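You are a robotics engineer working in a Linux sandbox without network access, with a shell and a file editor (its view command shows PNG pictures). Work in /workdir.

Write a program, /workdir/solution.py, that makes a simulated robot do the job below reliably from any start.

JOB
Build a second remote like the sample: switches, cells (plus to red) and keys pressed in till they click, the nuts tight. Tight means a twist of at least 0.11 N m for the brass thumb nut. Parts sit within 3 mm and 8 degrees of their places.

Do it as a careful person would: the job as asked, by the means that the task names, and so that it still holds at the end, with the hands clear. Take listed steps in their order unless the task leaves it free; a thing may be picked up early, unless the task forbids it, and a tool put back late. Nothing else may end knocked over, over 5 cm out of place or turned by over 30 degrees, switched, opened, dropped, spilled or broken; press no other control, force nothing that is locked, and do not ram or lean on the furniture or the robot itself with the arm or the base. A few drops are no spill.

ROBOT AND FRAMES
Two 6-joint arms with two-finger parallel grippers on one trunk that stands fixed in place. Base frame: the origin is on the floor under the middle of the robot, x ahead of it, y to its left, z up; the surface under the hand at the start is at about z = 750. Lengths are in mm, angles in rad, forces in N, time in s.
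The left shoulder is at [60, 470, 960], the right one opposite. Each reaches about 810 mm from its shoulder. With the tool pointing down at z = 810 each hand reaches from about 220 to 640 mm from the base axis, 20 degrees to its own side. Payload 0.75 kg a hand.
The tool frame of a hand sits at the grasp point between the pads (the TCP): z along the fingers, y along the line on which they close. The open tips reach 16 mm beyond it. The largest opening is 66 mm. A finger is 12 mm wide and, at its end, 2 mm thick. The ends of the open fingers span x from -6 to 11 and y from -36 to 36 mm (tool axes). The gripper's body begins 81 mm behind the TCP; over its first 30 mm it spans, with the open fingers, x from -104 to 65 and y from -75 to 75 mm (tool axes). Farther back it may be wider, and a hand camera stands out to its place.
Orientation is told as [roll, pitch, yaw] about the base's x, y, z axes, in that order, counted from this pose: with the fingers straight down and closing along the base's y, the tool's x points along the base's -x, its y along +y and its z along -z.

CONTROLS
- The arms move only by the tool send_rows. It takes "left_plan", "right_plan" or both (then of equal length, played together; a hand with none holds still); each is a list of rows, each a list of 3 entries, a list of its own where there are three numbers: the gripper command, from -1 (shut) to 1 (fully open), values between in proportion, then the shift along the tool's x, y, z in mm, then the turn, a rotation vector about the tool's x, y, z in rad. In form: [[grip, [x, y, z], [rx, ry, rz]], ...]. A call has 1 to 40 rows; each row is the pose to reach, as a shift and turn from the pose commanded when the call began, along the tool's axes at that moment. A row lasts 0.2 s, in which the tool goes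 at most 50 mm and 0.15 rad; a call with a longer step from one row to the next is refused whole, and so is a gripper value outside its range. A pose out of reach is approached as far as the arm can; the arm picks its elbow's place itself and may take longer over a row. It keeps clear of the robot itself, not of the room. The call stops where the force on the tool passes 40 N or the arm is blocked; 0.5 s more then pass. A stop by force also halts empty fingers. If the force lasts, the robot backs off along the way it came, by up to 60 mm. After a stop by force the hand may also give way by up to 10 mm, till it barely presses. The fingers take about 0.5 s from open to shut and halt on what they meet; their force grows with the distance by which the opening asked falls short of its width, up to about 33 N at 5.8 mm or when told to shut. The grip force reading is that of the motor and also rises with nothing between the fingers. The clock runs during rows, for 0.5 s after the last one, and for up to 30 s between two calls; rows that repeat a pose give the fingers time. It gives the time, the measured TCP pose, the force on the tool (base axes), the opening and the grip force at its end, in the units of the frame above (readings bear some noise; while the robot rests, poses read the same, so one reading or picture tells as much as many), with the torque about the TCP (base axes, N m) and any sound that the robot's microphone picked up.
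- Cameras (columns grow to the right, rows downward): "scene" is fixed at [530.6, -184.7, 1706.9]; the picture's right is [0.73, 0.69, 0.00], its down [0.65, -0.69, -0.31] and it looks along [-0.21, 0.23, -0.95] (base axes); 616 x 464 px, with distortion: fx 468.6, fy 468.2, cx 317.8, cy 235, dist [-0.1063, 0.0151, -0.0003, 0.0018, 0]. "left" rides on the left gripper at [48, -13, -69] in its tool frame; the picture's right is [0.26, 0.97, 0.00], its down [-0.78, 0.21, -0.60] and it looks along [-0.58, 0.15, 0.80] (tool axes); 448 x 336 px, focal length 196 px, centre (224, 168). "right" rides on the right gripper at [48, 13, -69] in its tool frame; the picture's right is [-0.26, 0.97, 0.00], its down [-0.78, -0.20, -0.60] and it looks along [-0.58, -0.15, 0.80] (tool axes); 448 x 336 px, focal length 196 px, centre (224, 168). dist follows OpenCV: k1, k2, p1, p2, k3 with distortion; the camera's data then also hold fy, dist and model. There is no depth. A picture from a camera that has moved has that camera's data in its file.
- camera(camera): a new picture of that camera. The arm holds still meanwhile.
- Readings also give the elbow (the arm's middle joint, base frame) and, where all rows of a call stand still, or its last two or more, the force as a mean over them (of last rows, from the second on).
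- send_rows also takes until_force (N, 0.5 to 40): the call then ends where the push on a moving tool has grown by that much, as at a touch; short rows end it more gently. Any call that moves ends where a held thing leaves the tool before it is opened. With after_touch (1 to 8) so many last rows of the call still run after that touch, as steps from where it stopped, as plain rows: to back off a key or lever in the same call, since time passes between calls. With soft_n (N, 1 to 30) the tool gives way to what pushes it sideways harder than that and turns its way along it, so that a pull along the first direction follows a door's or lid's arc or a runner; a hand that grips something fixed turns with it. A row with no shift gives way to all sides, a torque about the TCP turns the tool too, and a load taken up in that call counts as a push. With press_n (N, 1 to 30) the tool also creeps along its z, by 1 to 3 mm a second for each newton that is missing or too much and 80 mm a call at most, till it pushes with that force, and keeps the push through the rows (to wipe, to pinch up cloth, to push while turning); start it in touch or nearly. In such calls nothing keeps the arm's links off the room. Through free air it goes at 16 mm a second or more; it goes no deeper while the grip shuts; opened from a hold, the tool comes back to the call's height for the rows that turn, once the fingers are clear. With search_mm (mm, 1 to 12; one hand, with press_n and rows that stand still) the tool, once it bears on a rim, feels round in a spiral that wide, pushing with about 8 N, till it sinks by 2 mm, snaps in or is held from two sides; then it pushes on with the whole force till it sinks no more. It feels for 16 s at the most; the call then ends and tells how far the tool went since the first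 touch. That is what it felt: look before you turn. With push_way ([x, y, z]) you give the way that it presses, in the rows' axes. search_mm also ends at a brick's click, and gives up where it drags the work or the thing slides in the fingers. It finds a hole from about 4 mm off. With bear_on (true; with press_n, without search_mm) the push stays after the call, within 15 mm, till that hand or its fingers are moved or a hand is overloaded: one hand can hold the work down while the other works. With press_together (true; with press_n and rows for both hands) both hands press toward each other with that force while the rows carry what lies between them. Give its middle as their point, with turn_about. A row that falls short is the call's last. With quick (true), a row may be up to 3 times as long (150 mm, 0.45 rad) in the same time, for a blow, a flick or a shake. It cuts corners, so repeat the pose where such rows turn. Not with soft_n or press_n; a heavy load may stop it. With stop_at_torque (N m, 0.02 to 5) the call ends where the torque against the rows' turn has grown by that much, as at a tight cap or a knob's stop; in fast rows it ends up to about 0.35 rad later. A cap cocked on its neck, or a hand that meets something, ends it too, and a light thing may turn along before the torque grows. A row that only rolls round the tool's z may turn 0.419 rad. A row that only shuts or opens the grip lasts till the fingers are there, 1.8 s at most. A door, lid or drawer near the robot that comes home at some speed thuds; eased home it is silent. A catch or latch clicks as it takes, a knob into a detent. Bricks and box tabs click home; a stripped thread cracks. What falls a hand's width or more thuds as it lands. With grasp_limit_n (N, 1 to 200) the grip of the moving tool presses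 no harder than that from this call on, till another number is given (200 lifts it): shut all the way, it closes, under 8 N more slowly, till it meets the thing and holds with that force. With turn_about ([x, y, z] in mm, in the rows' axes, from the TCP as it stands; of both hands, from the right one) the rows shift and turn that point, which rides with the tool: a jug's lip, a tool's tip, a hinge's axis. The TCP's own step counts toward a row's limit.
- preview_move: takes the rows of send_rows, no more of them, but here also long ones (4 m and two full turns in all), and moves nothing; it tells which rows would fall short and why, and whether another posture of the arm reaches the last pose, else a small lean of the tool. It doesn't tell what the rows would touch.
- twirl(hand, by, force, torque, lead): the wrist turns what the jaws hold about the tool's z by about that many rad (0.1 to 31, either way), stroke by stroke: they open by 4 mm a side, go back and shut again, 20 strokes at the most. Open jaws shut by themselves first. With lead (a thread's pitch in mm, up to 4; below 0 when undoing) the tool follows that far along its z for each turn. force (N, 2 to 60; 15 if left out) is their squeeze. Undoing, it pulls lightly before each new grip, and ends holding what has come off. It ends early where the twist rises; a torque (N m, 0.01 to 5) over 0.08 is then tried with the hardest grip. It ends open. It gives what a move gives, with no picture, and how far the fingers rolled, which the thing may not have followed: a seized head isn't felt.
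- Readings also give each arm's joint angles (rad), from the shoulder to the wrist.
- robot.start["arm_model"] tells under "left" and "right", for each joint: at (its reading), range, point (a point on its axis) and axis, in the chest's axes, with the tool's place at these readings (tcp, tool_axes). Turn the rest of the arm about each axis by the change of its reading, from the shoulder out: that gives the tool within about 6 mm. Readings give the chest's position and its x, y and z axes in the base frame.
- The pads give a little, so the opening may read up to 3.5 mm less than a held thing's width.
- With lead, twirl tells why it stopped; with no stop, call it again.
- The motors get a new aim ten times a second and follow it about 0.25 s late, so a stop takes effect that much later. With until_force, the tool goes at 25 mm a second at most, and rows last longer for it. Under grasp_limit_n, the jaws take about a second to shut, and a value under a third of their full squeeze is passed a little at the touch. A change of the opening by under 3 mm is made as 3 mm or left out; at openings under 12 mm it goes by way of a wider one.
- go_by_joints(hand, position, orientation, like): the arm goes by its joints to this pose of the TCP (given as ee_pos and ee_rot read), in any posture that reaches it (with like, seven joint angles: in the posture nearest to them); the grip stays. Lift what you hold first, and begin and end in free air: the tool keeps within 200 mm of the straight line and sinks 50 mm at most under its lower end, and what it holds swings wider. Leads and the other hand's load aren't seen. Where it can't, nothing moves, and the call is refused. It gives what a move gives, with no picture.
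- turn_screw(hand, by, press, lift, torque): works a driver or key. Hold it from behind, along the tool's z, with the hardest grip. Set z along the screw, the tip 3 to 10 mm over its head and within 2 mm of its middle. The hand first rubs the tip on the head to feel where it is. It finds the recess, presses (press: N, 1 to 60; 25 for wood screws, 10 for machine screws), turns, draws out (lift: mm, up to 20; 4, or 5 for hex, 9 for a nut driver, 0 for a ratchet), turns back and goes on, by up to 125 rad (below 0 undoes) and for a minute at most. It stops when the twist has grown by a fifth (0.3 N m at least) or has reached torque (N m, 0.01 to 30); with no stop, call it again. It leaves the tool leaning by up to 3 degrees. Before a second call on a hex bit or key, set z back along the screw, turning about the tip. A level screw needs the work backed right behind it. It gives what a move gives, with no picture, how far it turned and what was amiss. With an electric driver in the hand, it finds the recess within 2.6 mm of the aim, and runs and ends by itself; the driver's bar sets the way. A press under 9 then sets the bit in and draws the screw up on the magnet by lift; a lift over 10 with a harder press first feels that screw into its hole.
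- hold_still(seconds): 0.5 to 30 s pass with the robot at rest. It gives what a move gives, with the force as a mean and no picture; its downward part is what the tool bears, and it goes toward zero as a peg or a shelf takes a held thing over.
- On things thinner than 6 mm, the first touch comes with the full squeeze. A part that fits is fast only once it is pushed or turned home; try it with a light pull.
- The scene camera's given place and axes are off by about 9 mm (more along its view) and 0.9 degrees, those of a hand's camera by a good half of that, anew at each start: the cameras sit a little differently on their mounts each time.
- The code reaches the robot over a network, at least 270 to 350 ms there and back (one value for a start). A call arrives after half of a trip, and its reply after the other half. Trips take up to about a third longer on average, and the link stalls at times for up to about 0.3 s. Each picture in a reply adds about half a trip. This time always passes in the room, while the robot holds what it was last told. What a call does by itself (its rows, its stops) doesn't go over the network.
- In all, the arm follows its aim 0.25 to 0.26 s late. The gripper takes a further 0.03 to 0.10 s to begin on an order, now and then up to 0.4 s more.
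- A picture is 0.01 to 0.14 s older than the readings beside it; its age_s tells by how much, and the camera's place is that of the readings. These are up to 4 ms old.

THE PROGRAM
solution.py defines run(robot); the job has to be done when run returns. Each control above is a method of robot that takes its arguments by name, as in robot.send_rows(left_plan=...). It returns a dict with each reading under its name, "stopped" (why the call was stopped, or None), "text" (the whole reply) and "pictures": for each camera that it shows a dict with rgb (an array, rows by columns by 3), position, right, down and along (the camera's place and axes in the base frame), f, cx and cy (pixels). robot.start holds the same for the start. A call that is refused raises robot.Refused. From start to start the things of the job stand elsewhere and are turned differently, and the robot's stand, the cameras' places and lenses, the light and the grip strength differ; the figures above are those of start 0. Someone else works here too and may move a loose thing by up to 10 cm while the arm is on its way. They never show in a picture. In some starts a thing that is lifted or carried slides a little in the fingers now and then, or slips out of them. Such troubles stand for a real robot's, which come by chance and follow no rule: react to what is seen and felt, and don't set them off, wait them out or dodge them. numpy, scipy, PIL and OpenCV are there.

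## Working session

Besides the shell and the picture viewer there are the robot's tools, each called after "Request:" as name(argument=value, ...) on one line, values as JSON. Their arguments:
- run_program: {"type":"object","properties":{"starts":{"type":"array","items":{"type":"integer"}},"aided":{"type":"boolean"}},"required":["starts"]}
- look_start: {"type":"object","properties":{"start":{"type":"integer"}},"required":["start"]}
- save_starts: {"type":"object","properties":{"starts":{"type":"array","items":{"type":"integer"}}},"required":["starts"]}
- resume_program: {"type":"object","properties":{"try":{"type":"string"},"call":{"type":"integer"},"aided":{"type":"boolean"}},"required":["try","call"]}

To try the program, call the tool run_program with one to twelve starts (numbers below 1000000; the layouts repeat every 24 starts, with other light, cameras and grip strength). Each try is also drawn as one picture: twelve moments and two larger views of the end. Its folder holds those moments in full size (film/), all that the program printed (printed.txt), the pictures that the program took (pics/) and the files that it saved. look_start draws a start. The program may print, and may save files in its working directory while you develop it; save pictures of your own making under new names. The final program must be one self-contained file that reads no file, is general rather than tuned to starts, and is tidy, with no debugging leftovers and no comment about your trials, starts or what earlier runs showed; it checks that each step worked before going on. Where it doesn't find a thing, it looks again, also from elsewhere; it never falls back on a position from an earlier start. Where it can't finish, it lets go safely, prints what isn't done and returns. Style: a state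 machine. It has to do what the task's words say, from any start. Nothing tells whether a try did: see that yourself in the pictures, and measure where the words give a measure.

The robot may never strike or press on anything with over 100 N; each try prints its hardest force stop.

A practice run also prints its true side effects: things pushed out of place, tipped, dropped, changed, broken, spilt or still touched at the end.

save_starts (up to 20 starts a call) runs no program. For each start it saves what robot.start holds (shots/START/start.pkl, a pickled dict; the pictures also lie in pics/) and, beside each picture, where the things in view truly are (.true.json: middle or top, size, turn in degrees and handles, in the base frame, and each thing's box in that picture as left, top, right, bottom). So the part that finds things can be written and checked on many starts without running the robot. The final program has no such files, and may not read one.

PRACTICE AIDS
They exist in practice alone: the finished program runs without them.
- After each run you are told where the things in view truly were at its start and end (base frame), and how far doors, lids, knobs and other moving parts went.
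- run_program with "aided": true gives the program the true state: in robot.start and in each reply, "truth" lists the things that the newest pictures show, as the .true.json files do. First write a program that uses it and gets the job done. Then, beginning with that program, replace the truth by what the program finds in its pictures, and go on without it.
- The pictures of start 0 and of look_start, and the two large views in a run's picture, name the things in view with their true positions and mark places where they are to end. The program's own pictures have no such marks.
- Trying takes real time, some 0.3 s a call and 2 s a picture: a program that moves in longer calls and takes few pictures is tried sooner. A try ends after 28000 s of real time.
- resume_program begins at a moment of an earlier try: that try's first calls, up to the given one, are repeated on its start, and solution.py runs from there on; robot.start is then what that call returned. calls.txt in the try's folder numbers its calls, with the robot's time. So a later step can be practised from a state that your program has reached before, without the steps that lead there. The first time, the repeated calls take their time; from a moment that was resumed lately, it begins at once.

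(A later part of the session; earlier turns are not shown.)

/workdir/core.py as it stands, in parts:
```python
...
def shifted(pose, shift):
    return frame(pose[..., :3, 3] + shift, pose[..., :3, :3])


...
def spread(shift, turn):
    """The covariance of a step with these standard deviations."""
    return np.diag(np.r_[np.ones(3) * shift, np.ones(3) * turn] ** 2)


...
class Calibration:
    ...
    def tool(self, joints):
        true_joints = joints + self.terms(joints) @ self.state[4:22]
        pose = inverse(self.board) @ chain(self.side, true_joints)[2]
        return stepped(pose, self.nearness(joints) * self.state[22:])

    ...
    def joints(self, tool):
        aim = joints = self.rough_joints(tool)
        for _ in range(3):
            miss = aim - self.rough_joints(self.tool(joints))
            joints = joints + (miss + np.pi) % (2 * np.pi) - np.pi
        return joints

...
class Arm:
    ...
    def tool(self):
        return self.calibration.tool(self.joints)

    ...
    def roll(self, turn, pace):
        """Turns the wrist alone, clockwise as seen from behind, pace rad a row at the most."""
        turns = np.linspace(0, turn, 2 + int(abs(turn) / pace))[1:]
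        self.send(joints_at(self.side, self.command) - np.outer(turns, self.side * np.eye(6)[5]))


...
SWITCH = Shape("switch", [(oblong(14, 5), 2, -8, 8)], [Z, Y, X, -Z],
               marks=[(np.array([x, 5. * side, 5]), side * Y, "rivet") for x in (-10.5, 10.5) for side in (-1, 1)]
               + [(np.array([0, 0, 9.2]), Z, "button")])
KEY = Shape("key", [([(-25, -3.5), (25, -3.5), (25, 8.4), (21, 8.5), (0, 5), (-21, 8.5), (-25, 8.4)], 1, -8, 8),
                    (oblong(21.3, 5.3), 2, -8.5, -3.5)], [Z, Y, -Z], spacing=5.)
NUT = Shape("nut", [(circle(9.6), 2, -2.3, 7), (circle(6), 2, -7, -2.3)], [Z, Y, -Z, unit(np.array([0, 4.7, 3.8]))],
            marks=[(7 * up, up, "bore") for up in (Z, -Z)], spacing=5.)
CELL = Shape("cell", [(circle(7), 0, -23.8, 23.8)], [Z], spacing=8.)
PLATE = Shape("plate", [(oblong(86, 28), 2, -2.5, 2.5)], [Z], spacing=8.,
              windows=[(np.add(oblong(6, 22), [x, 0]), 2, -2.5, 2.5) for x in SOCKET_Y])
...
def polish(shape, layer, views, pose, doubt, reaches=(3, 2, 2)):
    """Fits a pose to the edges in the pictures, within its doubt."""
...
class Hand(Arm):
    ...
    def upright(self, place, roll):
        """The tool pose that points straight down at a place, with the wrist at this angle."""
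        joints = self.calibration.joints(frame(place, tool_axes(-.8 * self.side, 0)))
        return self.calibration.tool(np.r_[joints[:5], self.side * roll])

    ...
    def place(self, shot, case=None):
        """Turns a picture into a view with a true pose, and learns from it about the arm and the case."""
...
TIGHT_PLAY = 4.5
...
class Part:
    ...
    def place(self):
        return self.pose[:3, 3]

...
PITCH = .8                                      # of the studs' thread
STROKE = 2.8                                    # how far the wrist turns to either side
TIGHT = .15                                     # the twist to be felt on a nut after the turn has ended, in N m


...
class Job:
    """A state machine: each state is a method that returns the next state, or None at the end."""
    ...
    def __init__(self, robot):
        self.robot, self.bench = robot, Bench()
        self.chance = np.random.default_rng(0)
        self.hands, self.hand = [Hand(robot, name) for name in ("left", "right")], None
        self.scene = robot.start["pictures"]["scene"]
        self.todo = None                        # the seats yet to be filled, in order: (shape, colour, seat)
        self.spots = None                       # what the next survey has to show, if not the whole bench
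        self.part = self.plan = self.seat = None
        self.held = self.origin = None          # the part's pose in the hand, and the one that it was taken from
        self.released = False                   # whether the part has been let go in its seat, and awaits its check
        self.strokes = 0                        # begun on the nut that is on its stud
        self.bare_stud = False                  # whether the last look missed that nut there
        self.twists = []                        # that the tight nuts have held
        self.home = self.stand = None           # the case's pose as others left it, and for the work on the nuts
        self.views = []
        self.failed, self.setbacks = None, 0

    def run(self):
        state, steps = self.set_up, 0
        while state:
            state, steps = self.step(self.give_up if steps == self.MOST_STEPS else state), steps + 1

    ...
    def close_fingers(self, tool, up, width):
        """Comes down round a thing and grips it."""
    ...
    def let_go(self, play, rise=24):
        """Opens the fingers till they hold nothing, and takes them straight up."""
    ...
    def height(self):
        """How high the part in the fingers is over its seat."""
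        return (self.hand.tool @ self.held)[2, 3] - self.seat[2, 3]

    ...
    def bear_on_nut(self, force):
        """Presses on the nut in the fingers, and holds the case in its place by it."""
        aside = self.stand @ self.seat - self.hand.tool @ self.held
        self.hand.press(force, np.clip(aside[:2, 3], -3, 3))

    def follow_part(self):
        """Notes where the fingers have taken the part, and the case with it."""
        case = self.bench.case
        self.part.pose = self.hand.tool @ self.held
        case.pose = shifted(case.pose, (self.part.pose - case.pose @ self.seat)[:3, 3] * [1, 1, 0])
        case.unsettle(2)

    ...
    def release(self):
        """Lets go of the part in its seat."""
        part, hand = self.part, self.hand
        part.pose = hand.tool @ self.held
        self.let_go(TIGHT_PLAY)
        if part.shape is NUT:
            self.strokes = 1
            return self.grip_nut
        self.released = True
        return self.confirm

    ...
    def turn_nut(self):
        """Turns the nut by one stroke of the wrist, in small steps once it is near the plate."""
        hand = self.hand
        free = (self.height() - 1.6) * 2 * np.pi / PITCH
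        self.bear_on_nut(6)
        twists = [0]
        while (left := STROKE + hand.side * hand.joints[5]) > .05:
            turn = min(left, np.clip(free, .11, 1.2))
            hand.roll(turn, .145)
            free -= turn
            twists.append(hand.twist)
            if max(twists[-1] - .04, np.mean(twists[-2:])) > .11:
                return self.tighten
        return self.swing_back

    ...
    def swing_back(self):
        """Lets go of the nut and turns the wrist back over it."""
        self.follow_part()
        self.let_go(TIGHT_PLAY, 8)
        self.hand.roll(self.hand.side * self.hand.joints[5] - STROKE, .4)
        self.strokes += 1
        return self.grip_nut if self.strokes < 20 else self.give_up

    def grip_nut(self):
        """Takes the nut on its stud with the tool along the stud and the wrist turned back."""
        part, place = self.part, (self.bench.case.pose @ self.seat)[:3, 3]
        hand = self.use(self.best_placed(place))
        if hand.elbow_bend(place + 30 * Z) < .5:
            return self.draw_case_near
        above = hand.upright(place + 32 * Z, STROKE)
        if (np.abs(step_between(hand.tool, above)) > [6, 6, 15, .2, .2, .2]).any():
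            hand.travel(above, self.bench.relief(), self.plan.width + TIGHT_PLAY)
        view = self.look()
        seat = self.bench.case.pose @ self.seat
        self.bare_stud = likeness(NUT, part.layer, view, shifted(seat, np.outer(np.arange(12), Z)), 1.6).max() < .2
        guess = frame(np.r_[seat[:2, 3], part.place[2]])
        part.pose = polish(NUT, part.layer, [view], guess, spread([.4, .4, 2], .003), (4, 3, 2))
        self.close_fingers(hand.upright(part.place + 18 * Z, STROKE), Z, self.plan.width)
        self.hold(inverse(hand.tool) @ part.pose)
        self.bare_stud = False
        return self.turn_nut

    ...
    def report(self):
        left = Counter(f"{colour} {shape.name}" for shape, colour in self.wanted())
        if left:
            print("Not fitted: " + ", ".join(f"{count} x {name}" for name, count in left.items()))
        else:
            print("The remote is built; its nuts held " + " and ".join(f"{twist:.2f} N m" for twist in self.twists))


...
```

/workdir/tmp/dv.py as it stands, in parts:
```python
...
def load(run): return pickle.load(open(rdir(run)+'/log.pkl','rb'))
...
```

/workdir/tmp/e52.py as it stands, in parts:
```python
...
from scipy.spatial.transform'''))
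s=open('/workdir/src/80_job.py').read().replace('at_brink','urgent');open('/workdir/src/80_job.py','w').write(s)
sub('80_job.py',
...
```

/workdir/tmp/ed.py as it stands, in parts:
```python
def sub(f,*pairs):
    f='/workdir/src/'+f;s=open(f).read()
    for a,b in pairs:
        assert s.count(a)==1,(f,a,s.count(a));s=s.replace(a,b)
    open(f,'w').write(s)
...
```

```bash
cd /workdir/tmp && cp nuts.pkl nuts_a.pkl && (timeout 550 python3 n12.py 038 037 025 023 > n12b.txt; cp nuts.pkl nuts_b.pkl) ; cat > n13.py <<'E'
import pickle,numpy as np
np.set_printoptions(precision=2,suppress=True,linewidth=220)
D={**pickle.load(open('nuts_a.pkl','rb')),**pickle.load(open('nuts_b.pkl','rb'))}
for name,rec in D.items():
    for i,r in enumerate(rec):
        if r['state']=='tighten':
            n=len(r['zs'])-(3 if r['zs'][-1]>28 else 0); p=rec[i-1]
            print(name[:3],name[9:],r['hand'][0],'k',r['strokes'],'n',len(p['zs']),'pre',' '.join(f'{100*t:.0f}' for t in p['tw'][-3:]),'| tw',' '.join(f'{100*t:.0f}' for t in r['tw'][1:n]),'| z',' '.join(f'{z:.1f}' for z in np.array(r['zs'][:n])[[0,min(3,n-1),-1]]),'F %.0f'%np.mean(r['fz'][:n]),'OK' if r['zs'][-1]>28 else 'again')
E
python3 n13.py
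```

```text
029 1008 l k 7 n 39 pre 5 9 14 | tw 9 11 10 14 16 15 15 17 14 21 | z 16.3 16.1 15.6 F 12 OK
029 1008 l k 7 n 39 pre 7 11 14 | tw 17 21 18 15 17 13 14 16 15 13 | z 17.6 17.4 16.4 F 10 again
029 1008 l k 7 n 2 pre -6 15 | tw 7 10 8 6 5 8 -0 1 1 -0 | z 15.2 14.3 12.9 F 10 again
029 1008 l k 7 n 2 pre -8 17 | tw 12 15 22 21 | z 12.4 11.9 11.8 F 12 OK
029 1009 l k 7 n 39 pre 6 9 14 | tw 16 15 17 20 23 | z 16.9 16.8 16.9 F 13 OK
029 1009 l k 7 n 39 pre 3 11 15 | tw 19 19 24 | z 16.9 16.8 16.8 F 14 OK
029 1010 r k 7 n 40 pre 4 10 14 | tw 12 10 16 17 16 20 19 23 | z 16.6 16.7 16.6 F 11 OK
029 1010 l k 7 n 38 pre 8 9 14 | tw 10 6 10 11 15 15 15 19 19 22 | z 17.5 17.4 17.2 F 12 OK
029 1019 l k 7 n 41 pre 7 10 13 | tw 14 14 13 17 13 21 23 | z 16.3 16.2 15.9 F 12 OK
029 1019 l k 7 n 39 pre 6 12 21 | tw 12 17 16 17 16 15 22 23 | z 15.7 15.3 14.9 F 11 OK
029 1021 l k 7 n 41 pre 4 15 18 | tw 14 21 22 24 | z 18.4 18.3 18.2 F 12 OK
029 1021 l k 7 n 40 pre 10 10 13 | tw 10 11 13 12 18 15 21 15 15 20 | z 17.9 17.9 17.6 F 11 OK
029 1026 l k 7 n 40 pre 8 12 13 | tw 12 10 12 14 15 19 17 20 20 | z 16.8 16.6 16.2 F 16 OK
029 1026 l k 7 n 41 pre 6 12 15 | tw 21 19 22 | z 19.1 18.9 18.9 F 15 OK
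029 1027 r k 7 n 36 pre 7 11 14 | tw 13 15 14 3 8 11 8 8 13 9 | z 10.0 9.6 9.0 F 12 again
029 1027 r k 7 n 2 pre -2 19 | tw 18 31 42 | z 9.2 9.3 9.3 F 13 OK
029 1027 l k 7 n 41 pre 10 11 14 | tw 10 15 13 16 16 14 21 16 16 3 | z 19.3 18.5 14.3 F 12 again
029 1027 l k 7 n 2 pre -5 21 | tw 18 29 25 | z 13.3 13.3 13.3 F 14 OK
029 1031 l k 7 n 40 pre 5 8 15 | tw 14 17 10 16 15 16 15 23 24 | z 18.2 18.1 17.9 F 14 OK
029 1031 l k 7 n 37 pre 6 9 15 | tw 18 20 24 | z 17.8 17.8 17.8 F 14 OK
030 1202 r k 7 n 39 pre 7 11 13 | tw 12 17 18 16 13 20 17 18 21 26 | z 17.4 17.4 17.3 F 12 OK
030 1202 l k 7 n 42 pre 6 13 19 | tw 12 19 21 22 | z 17.1 17.0 17.0 F 12 OK
030 1204 r k 7 n 43 pre 7 14 18 | tw 18 15 21 23 | z 19.4 19.3 19.3 F 12 OK
030 1204 l k 7 n 40 pre 7 12 12 | tw 18 18 13 18 20 20 | z 16.6 16.7 16.7 F 14 OK
030 1205 l k 7 n 41 pre 6 11 12 | tw 13 14 18 19 17 23 | z 18.6 18.5 18.4 F 12 OK
030 1205 l k 7 n 5 pre 2 -0 28 | tw 21 24 27 | z 20.2 19.9 19.9 F 12 OK
030 1206 l k 7 n 42 pre 7 10 17 | tw 14 17 18 21 20 | z 16.7 16.5 16.4 F 11 OK
030 1206 l k 7 n 37 pre 4 12 14 | tw 9 14 15 15 15 15 14 20 18 21 | z 16.2 15.6 15.3 F 12 OK
030 1209 l k 7 n 40 pre 7 14 11 | tw 12 19 18 18 22 | z 15.2 14.7 14.5 F 12 OK
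030 1209 l k 7 n 37 pre 8 12 16 | tw 16 17 19 25 | z 17.5 17.0 17.0 F 12 OK
030 1212 l k 7 n 38 pre 7 12 14 | tw 8 11 15 23 16 17 19 20 25 | z 17.2 17.0 16.4 F 14 OK
030 1212 l k 7 n 42 pre 9 9 20 | tw 12 17 18 20 22 | z 18.1 18.0 18.0 F 11 OK
030 1219 r k 7 n 35 pre 7 8 15 | tw 12 14 14 11 15 15 11 18 17 20 | z 17.7 17.6 15.8 F 13 OK
030 1219 l k 7 n 38 pre 4 12 14 | tw 12 18 19 20 20 | z 16.4 16.3 16.5 F 12 OK
023 102 l k 7 n 43 pre 9 13 15 | tw 14 16 15 20 23 | z 16.0 15.5 15.5 F 13 OK
023 102 l k 7 n 43 pre 9 10 19 | tw 21 18 19 | z 17.6 17.4 17.4 F 11 OK
023 105 l k 7 n 38 pre 7 12 15 | tw 19 16 18 22 25 | z 17.4 17.1 17.1 F 11 OK
023 105 l k 7 n 41 pre 6 10 14 | tw 16 13 20 22 26 | z 16.8 16.7 16.6 F 12 OK
023 108 l k 7 n 39 pre 4 8 19 | tw 18 17 20 20 | z 18.0 18.0 18.0 F 13 OK
023 108 l k 7 n 40 pre 8 8 15 | tw 16 16 18 20 21 | z 18.3 18.2 18.0 F 12 OK
023 112 l k 7 n 40 pre 10 10 17 | tw 13 14 16 20 22 | z 17.0 16.8 16.7 F 13 OK
023 112 l k 7 n 38 pre 6 12 14 | tw 17 17 18 21 18 | z 15.9 15.9 15.9 F 14 OK
023 113 r k 7 n 39 pre 6 11 14 | tw 17 15 17 22 19 | z 18.0 17.8 17.7 F 12 OK
023 113 l k 7 n 37 pre 5 11 12 | tw 17 19 15 25 | z 17.5 17.5 17.5 F 13 OK
023 99 l k 7 n 41 pre 8 13 15 | tw 21 19 23 | z 18.1 18.0 18.0 F 12 OK
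023 99 l k 7 n 41 pre 5 13 16 | tw 17 18 19 16 22 | z 19.0 18.9 19.0 F 12 OK
025 121 l k 7 n 39 pre 7 12 19 | tw 18 20 22 | z 16.5 16.3 16.3 F 11 OK
025 121 l k 7 n 41 pre 3 11 13 | tw 10 15 15 14 18 20 17 22 | z 17.9 17.8 17.5 F 13 OK
025 130 l k 7 n 23 pre 5 12 17 | tw 15 17 22 26 | z 9.3 9.4 9.4 F 13 OK
025 130 l k 7 n 40 pre 9 13 24 | tw 16 21 25 | z 16.8 16.6 16.6 F 12 OK
025 141 l k 7 n 39 pre 8 13 16 | tw 21 20 20 | z 17.8 17.6 17.6 F 10 OK
025 141 l k 7 n 38 pre 3 8 14 | tw 13 21 13 20 19 21 | z 17.5 17.2 16.7 F 12 OK
025 142 l k 7 n 41 pre 7 13 13 | tw 12 18 16 17 22 24 | z 17.0 17.0 17.0 F 11 OK
025 142 l k 7 n 39 pre 6 11 16 | tw 11 14 15 14 21 21 20 | z 17.2 17.1 17.2 F 12 OK
037 1021 l k 7 n 38 pre 4 10 16 | tw 11 18 17 13 17 20 21 | z 17.9 17.9 17.7 F 13 OK
037 1205 l k 7 n 41 pre 10 10 17 | tw 24 19 26 | z 18.6 18.5 18.5 F 14 OK
037 2401 l k 7 n 42 pre 9 11 13 | tw 11 15 19 19 23 | z 18.0 17.9 17.8 F 11 OK
037 2410 l k 7 n 36 pre 2 6 17 | tw 8 12 11 10 14 17 14 18 18 19 | z 18.3 18.2 16.4 F 11 OK
037 2422 r k 7 n 41 pre 4 12 13 | tw 16 16 16 22 17 22 | z 16.4 16.2 15.9 F 14 OK
037 307 r k 7 n 39 pre 2 7 17 | tw 15 20 13 13 19 24 17 | z 17.3 17.2 16.1 F 13 OK
038 1021 l k 7 n 40 pre 8 12 13 | tw 11 14 11 15 17 14 19 24 | z 15.8 15.7 15.6 F 12 OK
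038 1204 r k 7 n 40 pre 6 10 13 | tw 15 14 16 20 20 22 | z 17.1 17.2 17.1 F 14 OK
038 1205 l k 7 n 38 pre 6 13 11 | tw 13 16 19 13 15 17 21 22 | z 18.0 17.9 17.9 F 12 OK
038 2410 l k 7 n 39 pre 4 10 13 | tw 12 14 10 19 14 17 17 20 24 | z 17.3 17.0 16.6 F 11 OK
038 2422 l k 7 n 40 pre 7 12 14 | tw 12 11 13 13 15 16 15 15 20 24 | z 17.0 16.9 16.4 F 12 OK
038 307 r k 7 n 40 pre 6 11 16 | tw 17 16 18 22 19 | z 16.8 16.6 16.5 F 12 OK
```

```bash
cd /workdir/tmp && cat > n14.py <<'E'
import pickle,numpy as np
D={**pickle.load(open('nuts_a.pkl','rb')),**pickle.load(open('nuts_b.pkl','rb'))}
E=[];Z0=[];mx=[]
for name,rec in D.items():
    line='';k=0
    for i,r in enumerate(rec):
        if r['state']=='turn_nut' and r['strokes']!=k:
            k=r['strokes']
            if k==1 and line: print(name,line); line=''
            e=r['est']-(4.8-.713*(k-1)); line+=f"{e:5.1f}/{min(r['zs'])-r['est']+.7:4.1f}"; E.append(e); Z0.append(r['z0']-r['est'])
            if k<7:
                z=np.array(r['zs'][1:])-(4.8-.713*k); t=np.array(r['tw'][1:]); mx+=list(zip(z,t))
    if line: print(name,line)
print(np.mean(E),np.std(E),np.percentile(Z0,[0,1,5,50,95,99,100]))
mx=np.array(mx)
for lo in range(8,22):
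    t=mx[(mx[:,0]>=lo)&(mx[:,0]<lo+1),1]
    if len(t): print(lo,len(t),t.mean().round(3),t.std().round(3),t.max().round(2))
E
python3 n14.py; grep -n "def polish" -A28 ../src/50_parts.py
```

```text
029_start1008   0.1/16.7 -0.3/16.8 -0.1/18.0 -0.5/17.2 -0.6/18.2 -0.4/16.7 -0.6/17.2
029_start1008   0.1/18.4  0.1/16.9 -0.0/17.2 -0.0/17.4  0.1/17.6  0.1/16.5  0.1/18.0
029_start1009   0.0/17.7  0.1/17.6  0.2/17.6  0.2/17.9  0.3/17.6 -0.3/18.3 -0.7/17.6
029_start1009  -0.5/16.8 -0.4/18.0 -0.3/16.9 -0.4/17.7 -0.3/17.1 -0.4/16.7 -0.5/17.6
029_start1010   0.2/16.6  0.3/17.2  0.3/17.2  0.4/18.0  0.4/17.2  0.3/17.2  0.2/16.6
029_start1010   0.3/17.5  0.3/17.9  0.2/18.3  0.2/18.2  0.2/18.1  0.2/17.4  0.2/17.3
029_start1019   0.2/16.3 -0.1/17.7 -0.3/18.1 -0.4/16.2 -0.5/16.3 -0.4/17.8 -0.6/17.3
029_start1019   0.1/17.4 -0.1/16.5 -0.3/18.2 -0.3/17.0 -0.2/16.0 -0.6/16.6 -0.7/16.7
029_start1021   0.4/18.5  0.6/16.8  0.7/17.8  0.6/17.2  0.6/18.8  0.6/17.6  0.8/17.8
029_start1021   0.5/18.0  0.4/17.2  0.0/18.7 -0.1/18.5 -0.2/18.2 -0.1/17.9 -0.3/18.4
029_start1026   0.5/19.2  0.0/18.5 -0.0/17.0 -0.3/19.4 -0.4/17.7 -0.4/18.3 -0.4/17.5
029_start1026   0.5/17.9 -0.2/16.9  0.1/17.1 -0.0/17.1 -0.1/19.1  0.1/18.4  0.0/19.3
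029_start1027   0.1/17.0  0.4/16.5  0.1/16.2 -0.2/16.8  0.1/16.6  0.1/15.1 -3.4/14.8
029_start1027   0.0/17.3 -0.2/18.6 -0.1/17.1 -0.1/17.9 -0.1/16.9 -0.4/18.0 -0.3/19.8
029_start1031   0.9/17.5  0.1/18.1 -0.0/17.5 -0.0/18.3  0.1/17.6  0.1/17.8  0.1/18.4
029_start1031   0.6/17.4  0.7/16.7  0.6/18.3  0.6/16.8  0.6/18.6  0.7/17.1  0.7/17.4
030_start1202   0.2/17.3  0.0/17.8  0.5/17.3  0.6/16.5  0.3/16.4  0.8/16.8  0.7/17.0
030_start1202  -0.1/18.1 -0.3/18.0 -0.3/17.1 -0.2/18.6 -0.3/17.9 -0.7/18.3 -0.4/17.6
030_start1204   0.7/17.9  1.7/17.2  1.2/17.4  0.7/18.1  0.8/18.5  0.8/16.8  1.0/18.5
030_start1204  -0.4/17.4 -0.2/17.0 -0.4/18.8 -0.2/17.9 -0.2/17.4 -0.1/17.6 -0.2/17.0
030_start1205   1.9/18.0  1.5/17.6  1.1/18.5  0.7/19.4  0.6/18.0  0.5/16.7  0.4/18.3
030_start1205   0.7/18.8  0.8/18.6  1.1/18.1  0.9/17.6  0.8/18.5  1.0/18.1  1.7/18.7
030_start1206  -0.0/17.0 -0.1/16.8  0.1/16.8 -0.1/17.6  0.2/17.1 -0.1/16.7 -0.1/17.4
030_start1206   0.2/16.9 -0.5/16.6 -0.7/17.4 -0.6/17.5 -0.9/16.9 -1.2/17.0 -1.2/17.7
030_start1209  -0.0/17.5 -0.3/16.4 -0.0/17.0 -0.4/17.7 -0.3/17.4 -0.5/16.7 -0.7/16.2
030_start1209   0.1/16.9 -0.4/17.0 -0.2/17.8 -0.1/17.8 -0.1/17.6 -0.1/16.5 -0.1/18.0
030_start1212   0.3/19.1 -0.2/17.1 -0.2/17.2 -0.4/18.1 -0.2/18.5  0.2/17.1  0.2/17.3
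030_start1212   0.3/17.5  0.1/18.2  0.2/18.7  0.2/17.4  0.3/18.0  0.4/18.0  0.4/17.8
030_start1219   0.3/17.8  0.2/18.3  0.2/16.2  0.2/17.7  0.3/17.7  0.5/16.4  0.4/17.4
030_start1219  -0.4/17.9 -0.7/17.0 -0.7/17.0 -0.7/18.1 -0.6/17.4 -0.6/18.1 -0.7/17.3
023_start102  -0.1/18.0 -0.8/16.4 -1.3/18.0 -1.3/17.3 -1.6/17.1 -1.1/16.4 -1.1/17.4
023_start102  -0.4/16.7 -1.1/18.1 -0.9/17.3 -0.6/18.0 -0.4/16.0 -0.4/17.0 -0.4/18.3
023_start105  -0.2/16.8 -0.5/18.2 -0.7/17.4 -0.4/17.3 -0.4/17.1 -0.5/18.6 -0.5/18.1
023_start105  -0.3/17.5 -0.2/17.6 -0.2/17.5 -0.3/17.7 -0.2/17.9 -0.2/16.7 -0.2/17.2
023_start108   0.3/17.0  0.4/18.4  0.1/17.0 -0.9/15.7 -0.9/18.2 -0.0/16.9 -0.0/18.4
023_start108   0.3/17.3  0.2/18.4  0.2/17.1  0.1/17.6  0.2/18.5  0.3/18.0 -0.1/18.5
023_start112  -0.0/18.2  0.2/16.5 -0.0/17.6 -0.2/17.9  0.1/16.9  0.1/17.3  0.2/16.9
023_start112   0.3/19.8 -0.1/16.7 -0.2/18.4 -0.1/17.9 -0.3/16.4 -0.4/18.6 -0.6/16.7
023_start113   0.0/16.4 -0.1/17.4 -0.0/17.4 -0.0/18.8 -0.2/16.3 -0.3/18.5 -0.1/18.3
023_start113   0.0/17.6 -0.1/17.0 -0.1/17.7  0.1/18.6 -0.3/17.5 -0.1/17.8 -0.1/17.9
023_start99   0.6/17.3  0.6/18.7  0.7/17.3  0.6/18.9  0.7/17.6  0.9/18.8  0.7/17.4
023_start99   0.1/17.2  0.0/19.3  0.5/19.1  0.5/19.2  0.7/18.9  0.6/17.9  0.8/18.4
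025_start121   0.9/18.2  0.4/17.8  0.0/17.8 -0.2/17.8 -0.5/16.3 -0.7/17.4 -0.9/17.6
025_start121   0.1/17.4  0.0/17.9 -0.1/18.1 -0.3/17.5 -0.2/17.4 -0.3/17.5 -0.2/18.4
025_start130   0.3/16.8 -1.4/16.3 -1.2/15.4 -1.4/16.3 -2.3/15.1 -5.9/16.1 -8.7/18.1
025_start130   0.1/16.6  0.0/18.3 -0.0/18.1  0.3/18.4  0.2/18.6  0.4/17.1  0.2/16.9
025_start141  -0.3/17.1 -0.4/17.2 -0.3/18.4 -0.2/18.0 -0.2/17.9  0.2/17.2  0.2/17.7
025_start141   0.2/18.2 -0.1/17.3 -0.2/16.5 -0.1/17.6 -0.0/17.9 -0.1/17.0 -0.2/18.0
025_start142  -0.0/18.2 -0.1/17.6 -0.2/18.0 -0.1/18.2 -0.1/18.1 -0.1/18.4 -0.1/17.3
025_start142   0.2/17.2 -0.2/18.2 -0.0/18.6 -0.3/17.8 -0.3/17.5 -0.2/17.1 -0.4/17.8
037_start1021  -0.2/17.5 -0.4/19.2 -0.5/18.2 -0.6/18.5 -0.8/18.0 -0.5/18.4 -0.5/18.6
037_start1205   0.3/17.2  0.1/17.8 -0.3/18.4 -0.2/19.0 -0.1/18.0  0.1/17.5  0.1/18.7
037_start2401  -0.8/17.2 -1.1/18.8 -1.1/17.2 -1.1/18.1 -1.1/17.6 -1.0/16.9 -1.1/19.3
037_start2410   0.5/16.6  0.6/16.6  0.6/18.2  0.5/17.5  0.5/17.3  0.6/17.3  0.6/18.0
037_start2422   0.8/18.8  0.8/17.9  0.7/17.6  0.3/18.5  0.4/18.6  1.3/17.7 -0.1/16.5
037_start307  -0.2/17.2 -0.4/17.2 -0.3/16.6 -0.7/16.3 -0.1/18.3 -0.0/17.0  0.0/17.5
038_start1021  -0.4/18.3 -0.5/17.7 -0.6/16.7 -0.8/18.3 -0.8/18.1 -0.6/17.9 -0.5/16.6
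038_start1204   0.3/18.4  1.6/18.6  1.1/18.5  0.6/19.1  0.7/17.2  0.7/16.4  0.5/16.9
038_start1205   0.9/17.7  0.5/18.9  0.5/18.8 -0.1/19.4  0.0/17.9  0.1/17.8  0.1/17.9
038_start2410   0.6/18.6  0.4/17.1  0.3/16.3  0.2/18.2  0.4/17.9  0.3/17.7  0.4/17.2
038_start2422  -0.1/16.3 -0.8/18.0 -0.0/18.4  0.0/18.6  0.1/19.1 -0.0/17.2 -0.0/17.2
038_start307  -0.1/18.4  0.1/16.8 -0.0/17.9  0.2/17.1  0.3/17.1  0.1/16.7  0.1/17.0
-0.05102569217139067 0.744664823879011 [16.49797042 16.69333361 17.10019395 18.13588799 19.25270001 19.74800368
 21.21260177]
10 32 0.033 0.023 0.09
11 17 0.025 0.017 0.05
12 7 0.015 0.017 0.04
13 36 0.024 0.025 0.08
14 41 0.022 0.02 0.06
15 232 0.021 0.021 0.09
16 872 0.02 0.024 0.09
17 2392 0.027 0.025 0.11
18 2161 0.03 0.024 0.12
19 523 0.027 0.024 0.1
20 47 0.032 0.025 0.09
192:def polish(shape, layer, views, pose, doubt, reaches=(3, 2, 2)):
193-    """Fits a pose to the edges in the pictures, within its doubt."""
194-    first = pose
195-    for reach in reaches:
196-        rows = np.vstack([edge_marks(shape, layer, view, pose, reach) for view in views])
197-        step, _ = robust_solve(rows[:, :6], rows[:, 6], .5 * rows[:, 7], doubt, step_between(pose, first),
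198-                               np.geomspace(reach, max(.6, reach / 4), 4))
199-        pose = stepped(pose, step)
200-    return pose
201-
202-
203-def level_doubt(shift, turn):
204-    return spread([shift, shift, .1], [.002, .002, turn])
205-
206-
207-def laid_flat(shape, pose):
208-    """The nearest pose in which the shape lies flat on the board, the table or the plate's sticks."""
209-    up = pose[2, :3]
210-    if shape in (NUT, CELL):
211-        axis, cosines = (Z, shape.rests[:, 2, 2]) if shape is NUT else (X, np.array([-1, 0, 1]))
212-        sines, aside = np.sqrt(np.abs(1 - cosines ** 2)), unit(up - (up @ axis) * axis)
213-        rest = max(np.outer(cosines, axis) + np.outer(sines, aside), key=lambda rest: rest @ up)
214-    else:
215-        rest = np.round(up / np.abs(up).max() * .5001)
216-    for _ in range(3):
217-        pose = frame(pose[:3, 3], spin(np.cross(pose[:3, :3] @ rest, Z)) @ pose[:3, :3])
218-    foot = carry(pose, shape.corners)[:, 2].min()
219-    level = STICK_TOP if shape is PLATE and foot > STICK_TOP / 2 else terrain(pose[:3, 3])
220-    return shifted(pose, (level - foot) * Z)
```

```bash
cd /workdir/tmp && cat > e2.py <<'E'
from ed import *
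sub('80_job.py',
("""STROKE = 2.8                                    # how far the wrist turns to either side
""","""STROKE = 2.8                                    # how far the wrist turns to either side
WHEEL_GRIP = 18.5                               # the tool's height over a nut with the finger tips on its wheel
"""),
("""        self.strokes = 0                        # begun on the nut that is on its stud
        self.bare_stud = False                  # whether the last look missed that nut there
        self.twists = []                        # that the tight nuts have held
""","""        self.strokes = self.turns = 0           # made with the nut that is on its stud
        self.bare_stud = False                  # whether the last look missed that nut there
"""),
("""    def follow_part(self):
""","""    def holds_wheel(self):
        \"\"\"Whether the finger tips are still on the nut's wheel; below it they may rub on a key or on the plate.\"\"\"
        return self.held[2, 3] > WHEEL_GRIP - 3.5

    def roll_nut(self, angle):
        \"\"\"Turns the nut down its thread, and returns the twist that it puts up.\"\"\"
        hand, part, turns = self.hand, self.part, angle / (2 * np.pi)
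        hand.roll(angle, .145)
        part.pose, self.turns = shifted(part.pose, -turns * PITCH * Z), self.turns + turns
        self.held[2, 3] = hand.tool[2, 3] - part.place[2]       # the fingers may slide down on it
        return hand.twist * self.holds_wheel()

    def follow_part(self):
"""),
("""            self.strokes = 1
""","""            self.strokes, self.turns = 1, 0
"""),
("""        free = (self.height() - 1.6) * 2 * np.pi / PITCH
        self.bear_on_nut(6)
        twists = [0]
        while (left := STROKE + hand.side * hand.joints[5]) > .05:
            turn = min(left, np.clip(free, .11, 1.2))
            hand.roll(turn, .145)
            free -= turn
            twists.append(hand.twist)
""","""        self.bear_on_nut(6)
        twists = [0]
        while (left := STROKE + hand.side * hand.joints[5]) > .05 and self.holds_wheel():
            free = (self.height() - 1.6) * 2 * np.pi / PITCH
            twists.append(self.roll_nut(min(left, np.clip(free, .11, 1.2))))
"""),
("""        twists = []
        while len(twists) < 3 or len(twists) < 10 and np.mean(twists[-3:]) < TIGHT + .04:
            self.hand.roll(.03, .145)
            twists.append(self.hand.twist)
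        twist = max(np.mean(twists[-3:]), np.mean(twists[-5:]))
        if twist < TIGHT:
            return self.turn_nut
        self.twists.append(twist)
""","""        twists, twist = [], 0
        while len(twists) < 10 and twist < TIGHT + .04 and self.holds_wheel():
            twists.append(self.roll_nut(.03))
            twist = max(twist, sum(twists[-3:]) / 3)
        if twist < TIGHT:
            return self.turn_nut if self.holds_wheel() else self.swing_back
        print(f"A nut is tight: it holds {twist:.2f} N m after {self.turns:.2f} turns")
"""),
("""        self.let_go(TIGHT_PLAY, 8)
""","""        self.let_go(TIGHT_PLAY, WHEEL_GRIP + 8 - self.held[2, 3])
"""),
("""        part.pose = polish(NUT, part.layer, [view], guess, spread([.4, .4, 2], .003), (4, 3, 2))
        self.close_fingers(hand.upright(part.place + 18 * Z, STROKE), Z, self.plan.width)
""","""        part.pose = polish(NUT, part.layer, [view], guess, spread([.4, .4, 2 / np.sqrt(self.strokes)], .003), (4, 3, 2))
        self.close_fingers(hand.upright(part.place + WHEEL_GRIP * Z, STROKE), Z, self.plan.width)
"""),
("""            print("The remote is built; its nuts held " + " and ".join(f"{twist:.2f} N m" for twist in self.twists))
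""","""            print("The remote is built")
"""))
E
python3 e2.py; cd .. && cat > exp/cfg_n3.py <<'E'
RESUME = None
def STOP(job, state, n): return job.setbacks > 9 or n > 200
_choose = Job.choose
def choose(s):
    if not hasattr(s, 'stage'):
        s.stage = 0
        s.bench.clutter += [p.corners for p in s.bench.parts if p.shape in (SWITCH, KEY, CELL) and not p.doubt]
        s.bench.parts = [p for p in s.bench.parts if p.shape not in (SWITCH, KEY, CELL)]
        s.todo = [t for t in s.todo if t[0] in (PLATE, NUT)]
    return _choose(s)
Job.choose = choose
E
python3 build.py exp/drive.py exp/cfg_n3.py && python3 -c "import solution" && awk 'length>120' core.py; sed -n 1,93p src/10_base.py | grep -n -A6 -E "def (shifted|inverse|frame)"
```

```text
41:def frame(position=(0, 0, 0), axes=np.eye(3)):
42-    position, axes = np.asarray(position, float), np.asarray(axes, float)
43-    pose = np.zeros(np.broadcast_shapes(position.shape[:-1], axes.shape[:-2]) + (4, 4))
44-    pose[..., :3, :3], pose[..., :3, 3], pose[..., 3, 3] = axes, position, 1
45-    return pose
46-
47-
48:def inverse(pose):
49-    axes = np.swapaxes(pose[..., :3, :3], -1, -2)
50-    return frame(-(axes @ pose[..., :3, 3:])[..., 0], axes)
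51-
52-
53-def carry(pose, points):
54-    """Points given in the pose's own frame, seen from outside."""
--
58:def shifted(pose, shift):
59-    return frame(pose[..., :3, 3] + shift, pose[..., :3, :3])
60-
61-
62-def stepped(pose, step):
63-    return frame(pose[:3, 3] + step[:3], spin(step[3:]) @ pose[:3, :3])
64-
```

Request:
run_program(starts=[2426,2428,1027,130,1008,2418])

```text
start 2426: the program ran to its end; ended at 1059 s after 603 calls; force stops 0; side effects: none; picture: runs/040_start2426/film.png
truly, at the start (base frame, mm): clear key plate middle [434.0, -170.0, 770.0], turned -90.0 degrees; key switch middle [505.0, 267.0, 755.0], turned 14.0 degrees; key switch middle [477.0, 165.0, 764.0], turned -25.0 degrees; key switch middle [496.0, -18.0, 759.0], turned 6.0 degrees; key switch middle [290.0, 108.0, 764.0], turned -16.0 degrees; key switch middle [277.0, 340.0, 764.0], turned -165.0 degrees; key switch middle [287.0, 257.0, 764.0], turned -87.0 degrees; key switch middle [416.0, 185.0, 764.0], turned 81.0 degrees; key switch middle [273.0, 179.0, 764.0], turned 144.0 degrees; orange cell middle [439.0, -315.0, 766.0], turned -90.0 degrees; orange cell middle [391.0, -315.0, 766.0], turned -90.0 degrees; brass thumb nut middle [452.0, -366.0, 766.0], turned 81.0 degrees; brass thumb nut middle [369.0, -233.0, 766.0], turned 32.0 degrees; blue rocker key middle [368.0, -178.0, 768.0], turned 57.0 degrees; red rocker key middle [486.0, 88.0, 766.0], turned -87.0 degrees; green rocker key middle [385.0, -379.0, 765.0], turned -145.0 degrees
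truly, at the end (base frame, mm): clear key plate middle [403.0, 51.0, 790.0], turned -94.0 degrees; key switch middle [505.0, 267.0, 755.0], turned 14.0 degrees; key switch middle [477.0, 165.0, 764.0], turned -25.0 degrees; key switch middle [496.0, -18.0, 759.0], turned 6.0 degrees; key switch middle [291.0, 108.0, 764.0], turned -15.0 degrees; key switch middle [278.0, 340.0, 764.0], turned -166.0 degrees; key switch middle [288.0, 257.0, 764.0], turned -88.0 degrees; key switch middle [417.0, 185.0, 764.0], turned 82.0 degrees; key switch middle [274.0, 179.0, 764.0], turned 144.0 degrees; orange cell middle [439.0, -315.0, 766.0], turned -90.0 degrees; orange cell middle [391.0, -315.0, 766.0], turned -90.0 degrees; brass thumb nut middle [408.0, 128.0, 800.0], turned 71.0 degrees; brass thumb nut middle [399.0, -26.0, 800.0], turned 75.0 degrees; blue rocker key middle [369.0, -178.0, 768.0], turned 57.0 degrees; red rocker key middle [490.0, 89.0, 765.0], turned -90.0 degrees; green rocker key middle [385.0, -382.0, 764.0], turned -142.0 degrees
A nut is tight: it holds 0.20 N m after 6.05 turns
A nut is tight: it holds 0.20 N m after 6.08 turns
The remote is built

start 2428: the program ran to its end; ended at 1036 s after 600 calls; force stops 0; side effects: none; picture: runs/040_start2428/film.png
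truly, at the start (base frame, mm): clear key plate middle [484.0, -170.0, 770.0], turned -90.0 degrees; key switch middle [356.0, 160.0, 764.0], turned 173.0 degrees; key switch middle [545.0, 115.0, 755.0], turned 156.0 degrees; key switch middle [406.0, 176.0, 764.0], turned -107.0 degrees; key switch middle [494.0, 212.0, 764.0], turned 76.0 degrees; key switch middle [347.0, -103.0, 764.0], turned -6.0 degrees; key switch middle [342.0, 20.0, 764.0], turned 37.0 degrees; key switch middle [355.0, 279.0, 764.0], turned 26.0 degrees; key switch middle [330.0, 67.0, 764.0], turned -2.0 degrees; orange cell middle [489.0, -315.0, 766.0], turned -90.0 degrees; orange cell middle [441.0, -315.0, 766.0], turned -90.0 degrees; brass thumb nut middle [325.0, -63.0, 766.0], turned 93.0 degrees; brass thumb nut middle [379.0, -186.0, 766.0], turned -177.0 degrees; blue rocker key middle [326.0, -330.0, 768.0], turned 159.0 degrees; red rocker key middle [552.0, 69.0, 758.0], turned 13.0 degrees; green rocker key middle [328.0, -246.0, 768.0], turned 124.0 degrees
truly, at the end (base frame, mm): clear key plate middle [449.0, 48.0, 790.0], turned -93.0 degrees; key switch middle [357.0, 160.0, 764.0], turned 172.0 degrees; key switch middle [545.0, 115.0, 755.0], turned 156.0 degrees; key switch middle [407.0, 176.0, 764.0], turned -105.0 degrees; key switch middle [494.0, 212.0, 764.0], turned 74.0 degrees; key switch middle [347.0, -103.0, 764.0], turned -5.0 degrees; key switch middle [343.0, 20.0, 764.0], turned 36.0 degrees; key switch middle [356.0, 279.0, 764.0], turned 26.0 degrees; key switch middle [331.0, 67.0, 764.0], turned -1.0 degrees; orange cell middle [489.0, -315.0, 766.0], turned -90.0 degrees; orange cell middle [441.0, -315.0, 766.0], turned -90.0 degrees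; brass thumb nut middle [445.0, -29.0, 800.0], turned 99.0 degrees; brass thumb nut middle [454.0, 125.0, 800.0], turned 125.0 degrees; blue rocker key middle [326.0, -330.0, 768.0], turned 159.0 degrees; red rocker key middle [552.0, 69.0, 758.0], turned 13.0 degrees; green rocker key middle [328.0, -246.0, 768.0], turned 124.0 degrees
A nut is tight: it holds 0.20 N m after 6.07 turns
A nut is tight: it holds 0.20 N m after 6.06 turns
The remote is built

start 1027: the program ran to its end; ended at 1229 s after 691 calls; force stops 0; side effects: none; picture: runs/040_start1027/film.png
truly, at the start (base frame, mm): clear key plate middle [434.0, -170.0, 770.0], turned -90.0 degrees; key switch middle [288.0, -61.0, 764.0], turned -169.0 degrees; key switch middle [487.0, 277.0, 761.0], turned 0.0 degrees; key switch middle [294.0, 95.0, 764.0], turned -141.0 degrees; key switch middle [450.0, 168.0, 764.0], turned 51.0 degrees; key switch middle [278.0, 191.0, 764.0], turned 52.0 degrees; key switch middle [346.0, 176.0, 764.0], turned 9.0 degrees; key switch middle [287.0, 7.0, 764.0], turned -105.0 degrees; key switch middle [273.0, 330.0, 764.0], turned 175.0 degrees; orange cell middle [439.0, -315.0, 766.0], turned -90.0 degrees; orange cell middle [391.0, -315.0, 766.0], turned -90.0 degrees; brass thumb nut middle [262.0, -375.0, 760.0], turned -46.0 degrees; brass thumb nut middle [375.0, -382.0, 757.0], turned 178.0 degrees; blue rocker key middle [373.0, -196.0, 768.0], turned 1.0 degrees; red rocker key middle [275.0, -285.0, 768.0], turned -36.0 degrees; green rocker key middle [271.0, -175.0, 768.0], turned 16.0 degrees
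truly, at the end (base frame, mm): clear key plate middle [400.0, 48.0, 790.0], turned -94.0 degrees; key switch middle [288.0, -61.0, 764.0], turned -170.0 degrees; key switch middle [492.0, 277.0, 760.0], turned 0.0 degrees; key switch middle [294.0, 95.0, 764.0], turned -142.0 degrees; key switch middle [450.0, 168.0, 764.0], turned 52.0 degrees; key switch middle [279.0, 191.0, 764.0], turned 52.0 degrees; key switch middle [347.0, 176.0, 764.0], turned 10.0 degrees; key switch middle [287.0, 7.0, 764.0], turned -106.0 degrees; key switch middle [273.0, 330.0, 764.0], turned 175.0 degrees; orange cell middle [439.0, -315.0, 766.0], turned -90.0 degrees; orange cell middle [391.0, -315.0, 766.0], turned -90.0 degrees; brass thumb nut middle [394.0, -29.0, 800.0], turned -87.0 degrees; brass thumb nut middle [406.0, 125.0, 800.0], turned -113.0 degrees; blue rocker key middle [373.0, -196.0, 768.0], turned 1.0 degrees; red rocker key middle [275.0, -285.0, 768.0], turned -36.0 degrees; green rocker key middle [271.0, -175.0, 768.0], turned 16.0 degrees
[151] inspect: the brass nut is not where it was
A nut is tight: it holds 0.17 N m after 6.04 turns
A nut is tight: it holds 0.20 N m after 6.00 turns
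The remote is built

start 130: the program ran to its end; ended at 1451 s after 777 calls; force stops 0; side effects: none; picture: runs/040_start130/film.png
truly, at the start (base frame, mm): clear key plate middle [534.0, -120.0, 770.0], turned -90.0 degrees; key switch middle [370.0, 380.0, 764.0], turned -160.0 degrees; key switch middle [492.0, 301.0, 764.0], turned -97.0 degrees; key switch middle [577.0, 132.0, 764.0], turned 21.0 degrees; key switch middle [409.0, 200.0, 764.0], turned -178.0 degrees; key switch middle [374.0, 98.0, 764.0], turned 179.0 degrees; key switch middle [351.0, 348.0, 755.0], turned -176.0 degrees; key switch middle [370.0, 256.0, 764.0], turned -176.0 degrees; key switch middle [433.0, 261.0, 764.0], turned -17.0 degrees; orange cell middle [539.0, -265.0, 766.0], turned -90.0 degrees; orange cell middle [491.0, -265.0, 766.0], turned -90.0 degrees; brass thumb nut middle [376.0, -247.0, 766.0], turned -96.0 degrees; brass thumb nut middle [524.0, -334.0, 757.0], turned -102.0 degrees; blue rocker key middle [420.0, -311.0, 768.0], turned -147.0 degrees; red rocker key middle [436.0, -36.0, 768.0], turned -90.0 degrees; green rocker key middle [374.0, 1.0, 768.0], turned -36.0 degrees
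truly, at the end (base frame, mm): clear key plate middle [499.0, 99.0, 790.0], turned -90.0 degrees; key switch middle [370.0, 379.0, 764.0], turned -160.0 degrees; key switch middle [492.0, 301.0, 764.0], turned -95.0 degrees; key switch middle [577.0, 132.0, 764.0], turned 21.0 degrees; key switch middle [408.0, 208.0, 764.0], turned -168.0 degrees; key switch middle [374.0, 98.0, 764.0], turned 178.0 degrees; key switch middle [351.0, 348.0, 755.0], turned -176.0 degrees; key switch middle [370.0, 256.0, 764.0], turned -176.0 degrees; key switch middle [433.0, 265.0, 764.0], turned -15.0 degrees; orange cell middle [539.0, -265.0, 766.0], turned -90.0 degrees; orange cell middle [491.0, -265.0, 766.0], turned -90.0 degrees; brass thumb nut middle [499.0, 176.0, 800.0], turned 53.0 degrees; brass thumb nut middle [499.0, 22.0, 800.0], turned -60.0 degrees; blue rocker key middle [420.0, -311.0, 768.0], turned -147.0 degrees; red rocker key middle [436.0, -36.0, 768.0], turned -90.0 degrees; green rocker key middle [374.0, 1.0, 768.0], turned -36.0 degrees
[126] aim: the plate has slid too far in the fingers
A nut is tight: it holds 0.20 N m after 6.07 turns
A nut is tight: it holds 0.20 N m after 6.13 turns
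The remote is built

start 1008: the program ran to its end; ended at 1183 s after 691 calls; force stops 0; side effects: none; picture: runs/040_start1008/film.png
truly, at the start (base frame, mm): clear key plate middle [434.0, -70.0, 770.0], turned -90.0 degrees; key switch middle [286.0, 24.0, 764.0], turned 84.0 degrees; key switch middle [472.0, 275.0, 764.0], turned 28.0 degrees; key switch middle [350.0, 320.0, 764.0], turned -63.0 degrees; key switch middle [473.0, 160.0, 764.0], turned -38.0 degrees; key switch middle [450.0, 343.0, 764.0], turned -15.0 degrees; key switch middle [253.0, 259.0, 759.0], turned 174.0 degrees; key switch middle [407.0, 272.0, 764.0], turned 160.0 degrees; orange cell middle [439.0, -215.0, 766.0], turned -90.0 degrees; orange cell middle [391.0, -215.0, 766.0], turned -90.0 degrees; brass thumb nut middle [361.0, -282.0, 760.0], turned -1.0 degrees; brass thumb nut middle [472.0, -267.0, 766.0], turned -160.0 degrees; blue rocker key middle [279.0, -30.0, 768.0], turned 1.0 degrees; red rocker key middle [279.0, -181.0, 768.0], turned -55.0 degrees; green rocker key middle [291.0, -262.0, 768.0], turned 156.0 degrees; black rocker key middle [355.0, 20.0, 768.0], turned -112.0 degrees
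truly, at the end (base frame, mm): clear key plate middle [399.0, 154.0, 790.0], turned -94.0 degrees; key switch middle [287.0, 24.0, 764.0], turned 86.0 degrees; key switch middle [255.0, 68.0, 755.0], turned 164.0 degrees; key switch middle [473.0, 275.0, 764.0], turned 29.0 degrees; key switch middle [350.0, 320.0, 764.0], turned -65.0 degrees; key switch middle [473.0, 160.0, 764.0], turned -38.0 degrees; key switch middle [451.0, 343.0, 764.0], turned -15.0 degrees; key switch middle [253.0, 259.0, 759.0], turned 174.0 degrees; key switch middle [408.0, 272.0, 764.0], turned 160.0 degrees; orange cell middle [439.0, -215.0, 766.0], turned -90.0 degrees; orange cell middle [391.0, -215.0, 766.0], turned -90.0 degrees; brass thumb nut middle [404.0, 230.0, 800.0], turned 37.0 degrees; brass thumb nut middle [393.0, 76.0, 800.0], turned 0.0 degrees; blue rocker key middle [280.0, -30.0, 768.0], turned 1.0 degrees; red rocker key middle [279.0, -181.0, 768.0], turned -55.0 degrees; green rocker key middle [291.0, -262.0, 768.0], turned 156.0 degrees
truly, parts that move: left pad reverse key slides from 0 (shut) to 2 (open) mm: -0 at the start, -0 to -0 on the way, -0 at the end
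A nut is tight: it holds 0.19 N m after 6.08 turns
A nut is tight: it holds 0.19 N m after 6.12 turns
The remote is built

start 2418: the program ran to its end; ended at 1234 s after 712 calls; force stops 0; side effects: none; picture: runs/040_start2418/film.png
truly, at the start (base frame, mm): clear key plate middle [484.0, -120.0, 770.0], turned -90.0 degrees; key switch middle [331.0, 65.0, 764.0], turned 113.0 degrees; key switch middle [544.0, 319.0, 759.0], turned -7.0 degrees; key switch middle [330.0, 295.0, 764.0], turned 29.0 degrees; key switch middle [518.0, 94.0, 764.0], turned 160.0 degrees; key switch middle [447.0, 291.0, 764.0], turned 1.0 degrees; key switch middle [400.0, 224.0, 764.0], turned -153.0 degrees; key switch middle [340.0, 131.0, 764.0], turned -178.0 degrees; key switch middle [320.0, 255.0, 764.0], turned -165.0 degrees; orange cell middle [489.0, -265.0, 766.0], turned -90.0 degrees; orange cell middle [441.0, -265.0, 766.0], turned -90.0 degrees; brass thumb nut middle [336.0, -298.0, 766.0], turned -108.0 degrees; brass thumb nut middle [322.0, -186.0, 766.0], turned -73.0 degrees; blue rocker key middle [352.0, -133.0, 768.0], turned 99.0 degrees; red rocker key middle [537.0, 29.0, 765.0], turned -128.0 degrees; green rocker key middle [379.0, -227.0, 768.0], turned -154.0 degrees
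truly, at the end (base frame, mm): clear key plate middle [448.0, 108.0, 790.0], turned -97.0 degrees; key switch middle [331.0, 65.0, 764.0], turned 110.0 degrees; key switch middle [544.0, 319.0, 759.0], turned -7.0 degrees; key switch middle [331.0, 295.0, 764.0], turned 29.0 degrees; key switch middle [518.0, 93.0, 764.0], turned 158.0 degrees; key switch middle [447.0, 291.0, 764.0], turned 2.0 degrees; key switch middle [400.0, 224.0, 764.0], turned -153.0 degrees; key switch middle [340.0, 131.0, 764.0], turned -179.0 degrees; key switch middle [320.0, 255.0, 764.0], turned -166.0 degrees; orange cell middle [489.0, -265.0, 766.0], turned -90.0 degrees; orange cell middle [441.0, -265.0, 766.0], turned -90.0 degrees; brass thumb nut middle [458.0, 184.0, 800.0], turned -73.0 degrees; brass thumb nut middle [439.0, 31.0, 800.0], turned 56.0 degrees; blue rocker key middle [352.0, -133.0, 768.0], turned 99.0 degrees; red rocker key middle [541.0, 29.0, 764.0], turned -136.0 degrees; green rocker key middle [379.0, -227.0, 768.0], turned -154.0 degrees
A nut is tight: it holds 0.19 N m after 6.08 turns
A nut is tight: it holds 0.21 N m after 6.02 turns
The remote is built
```

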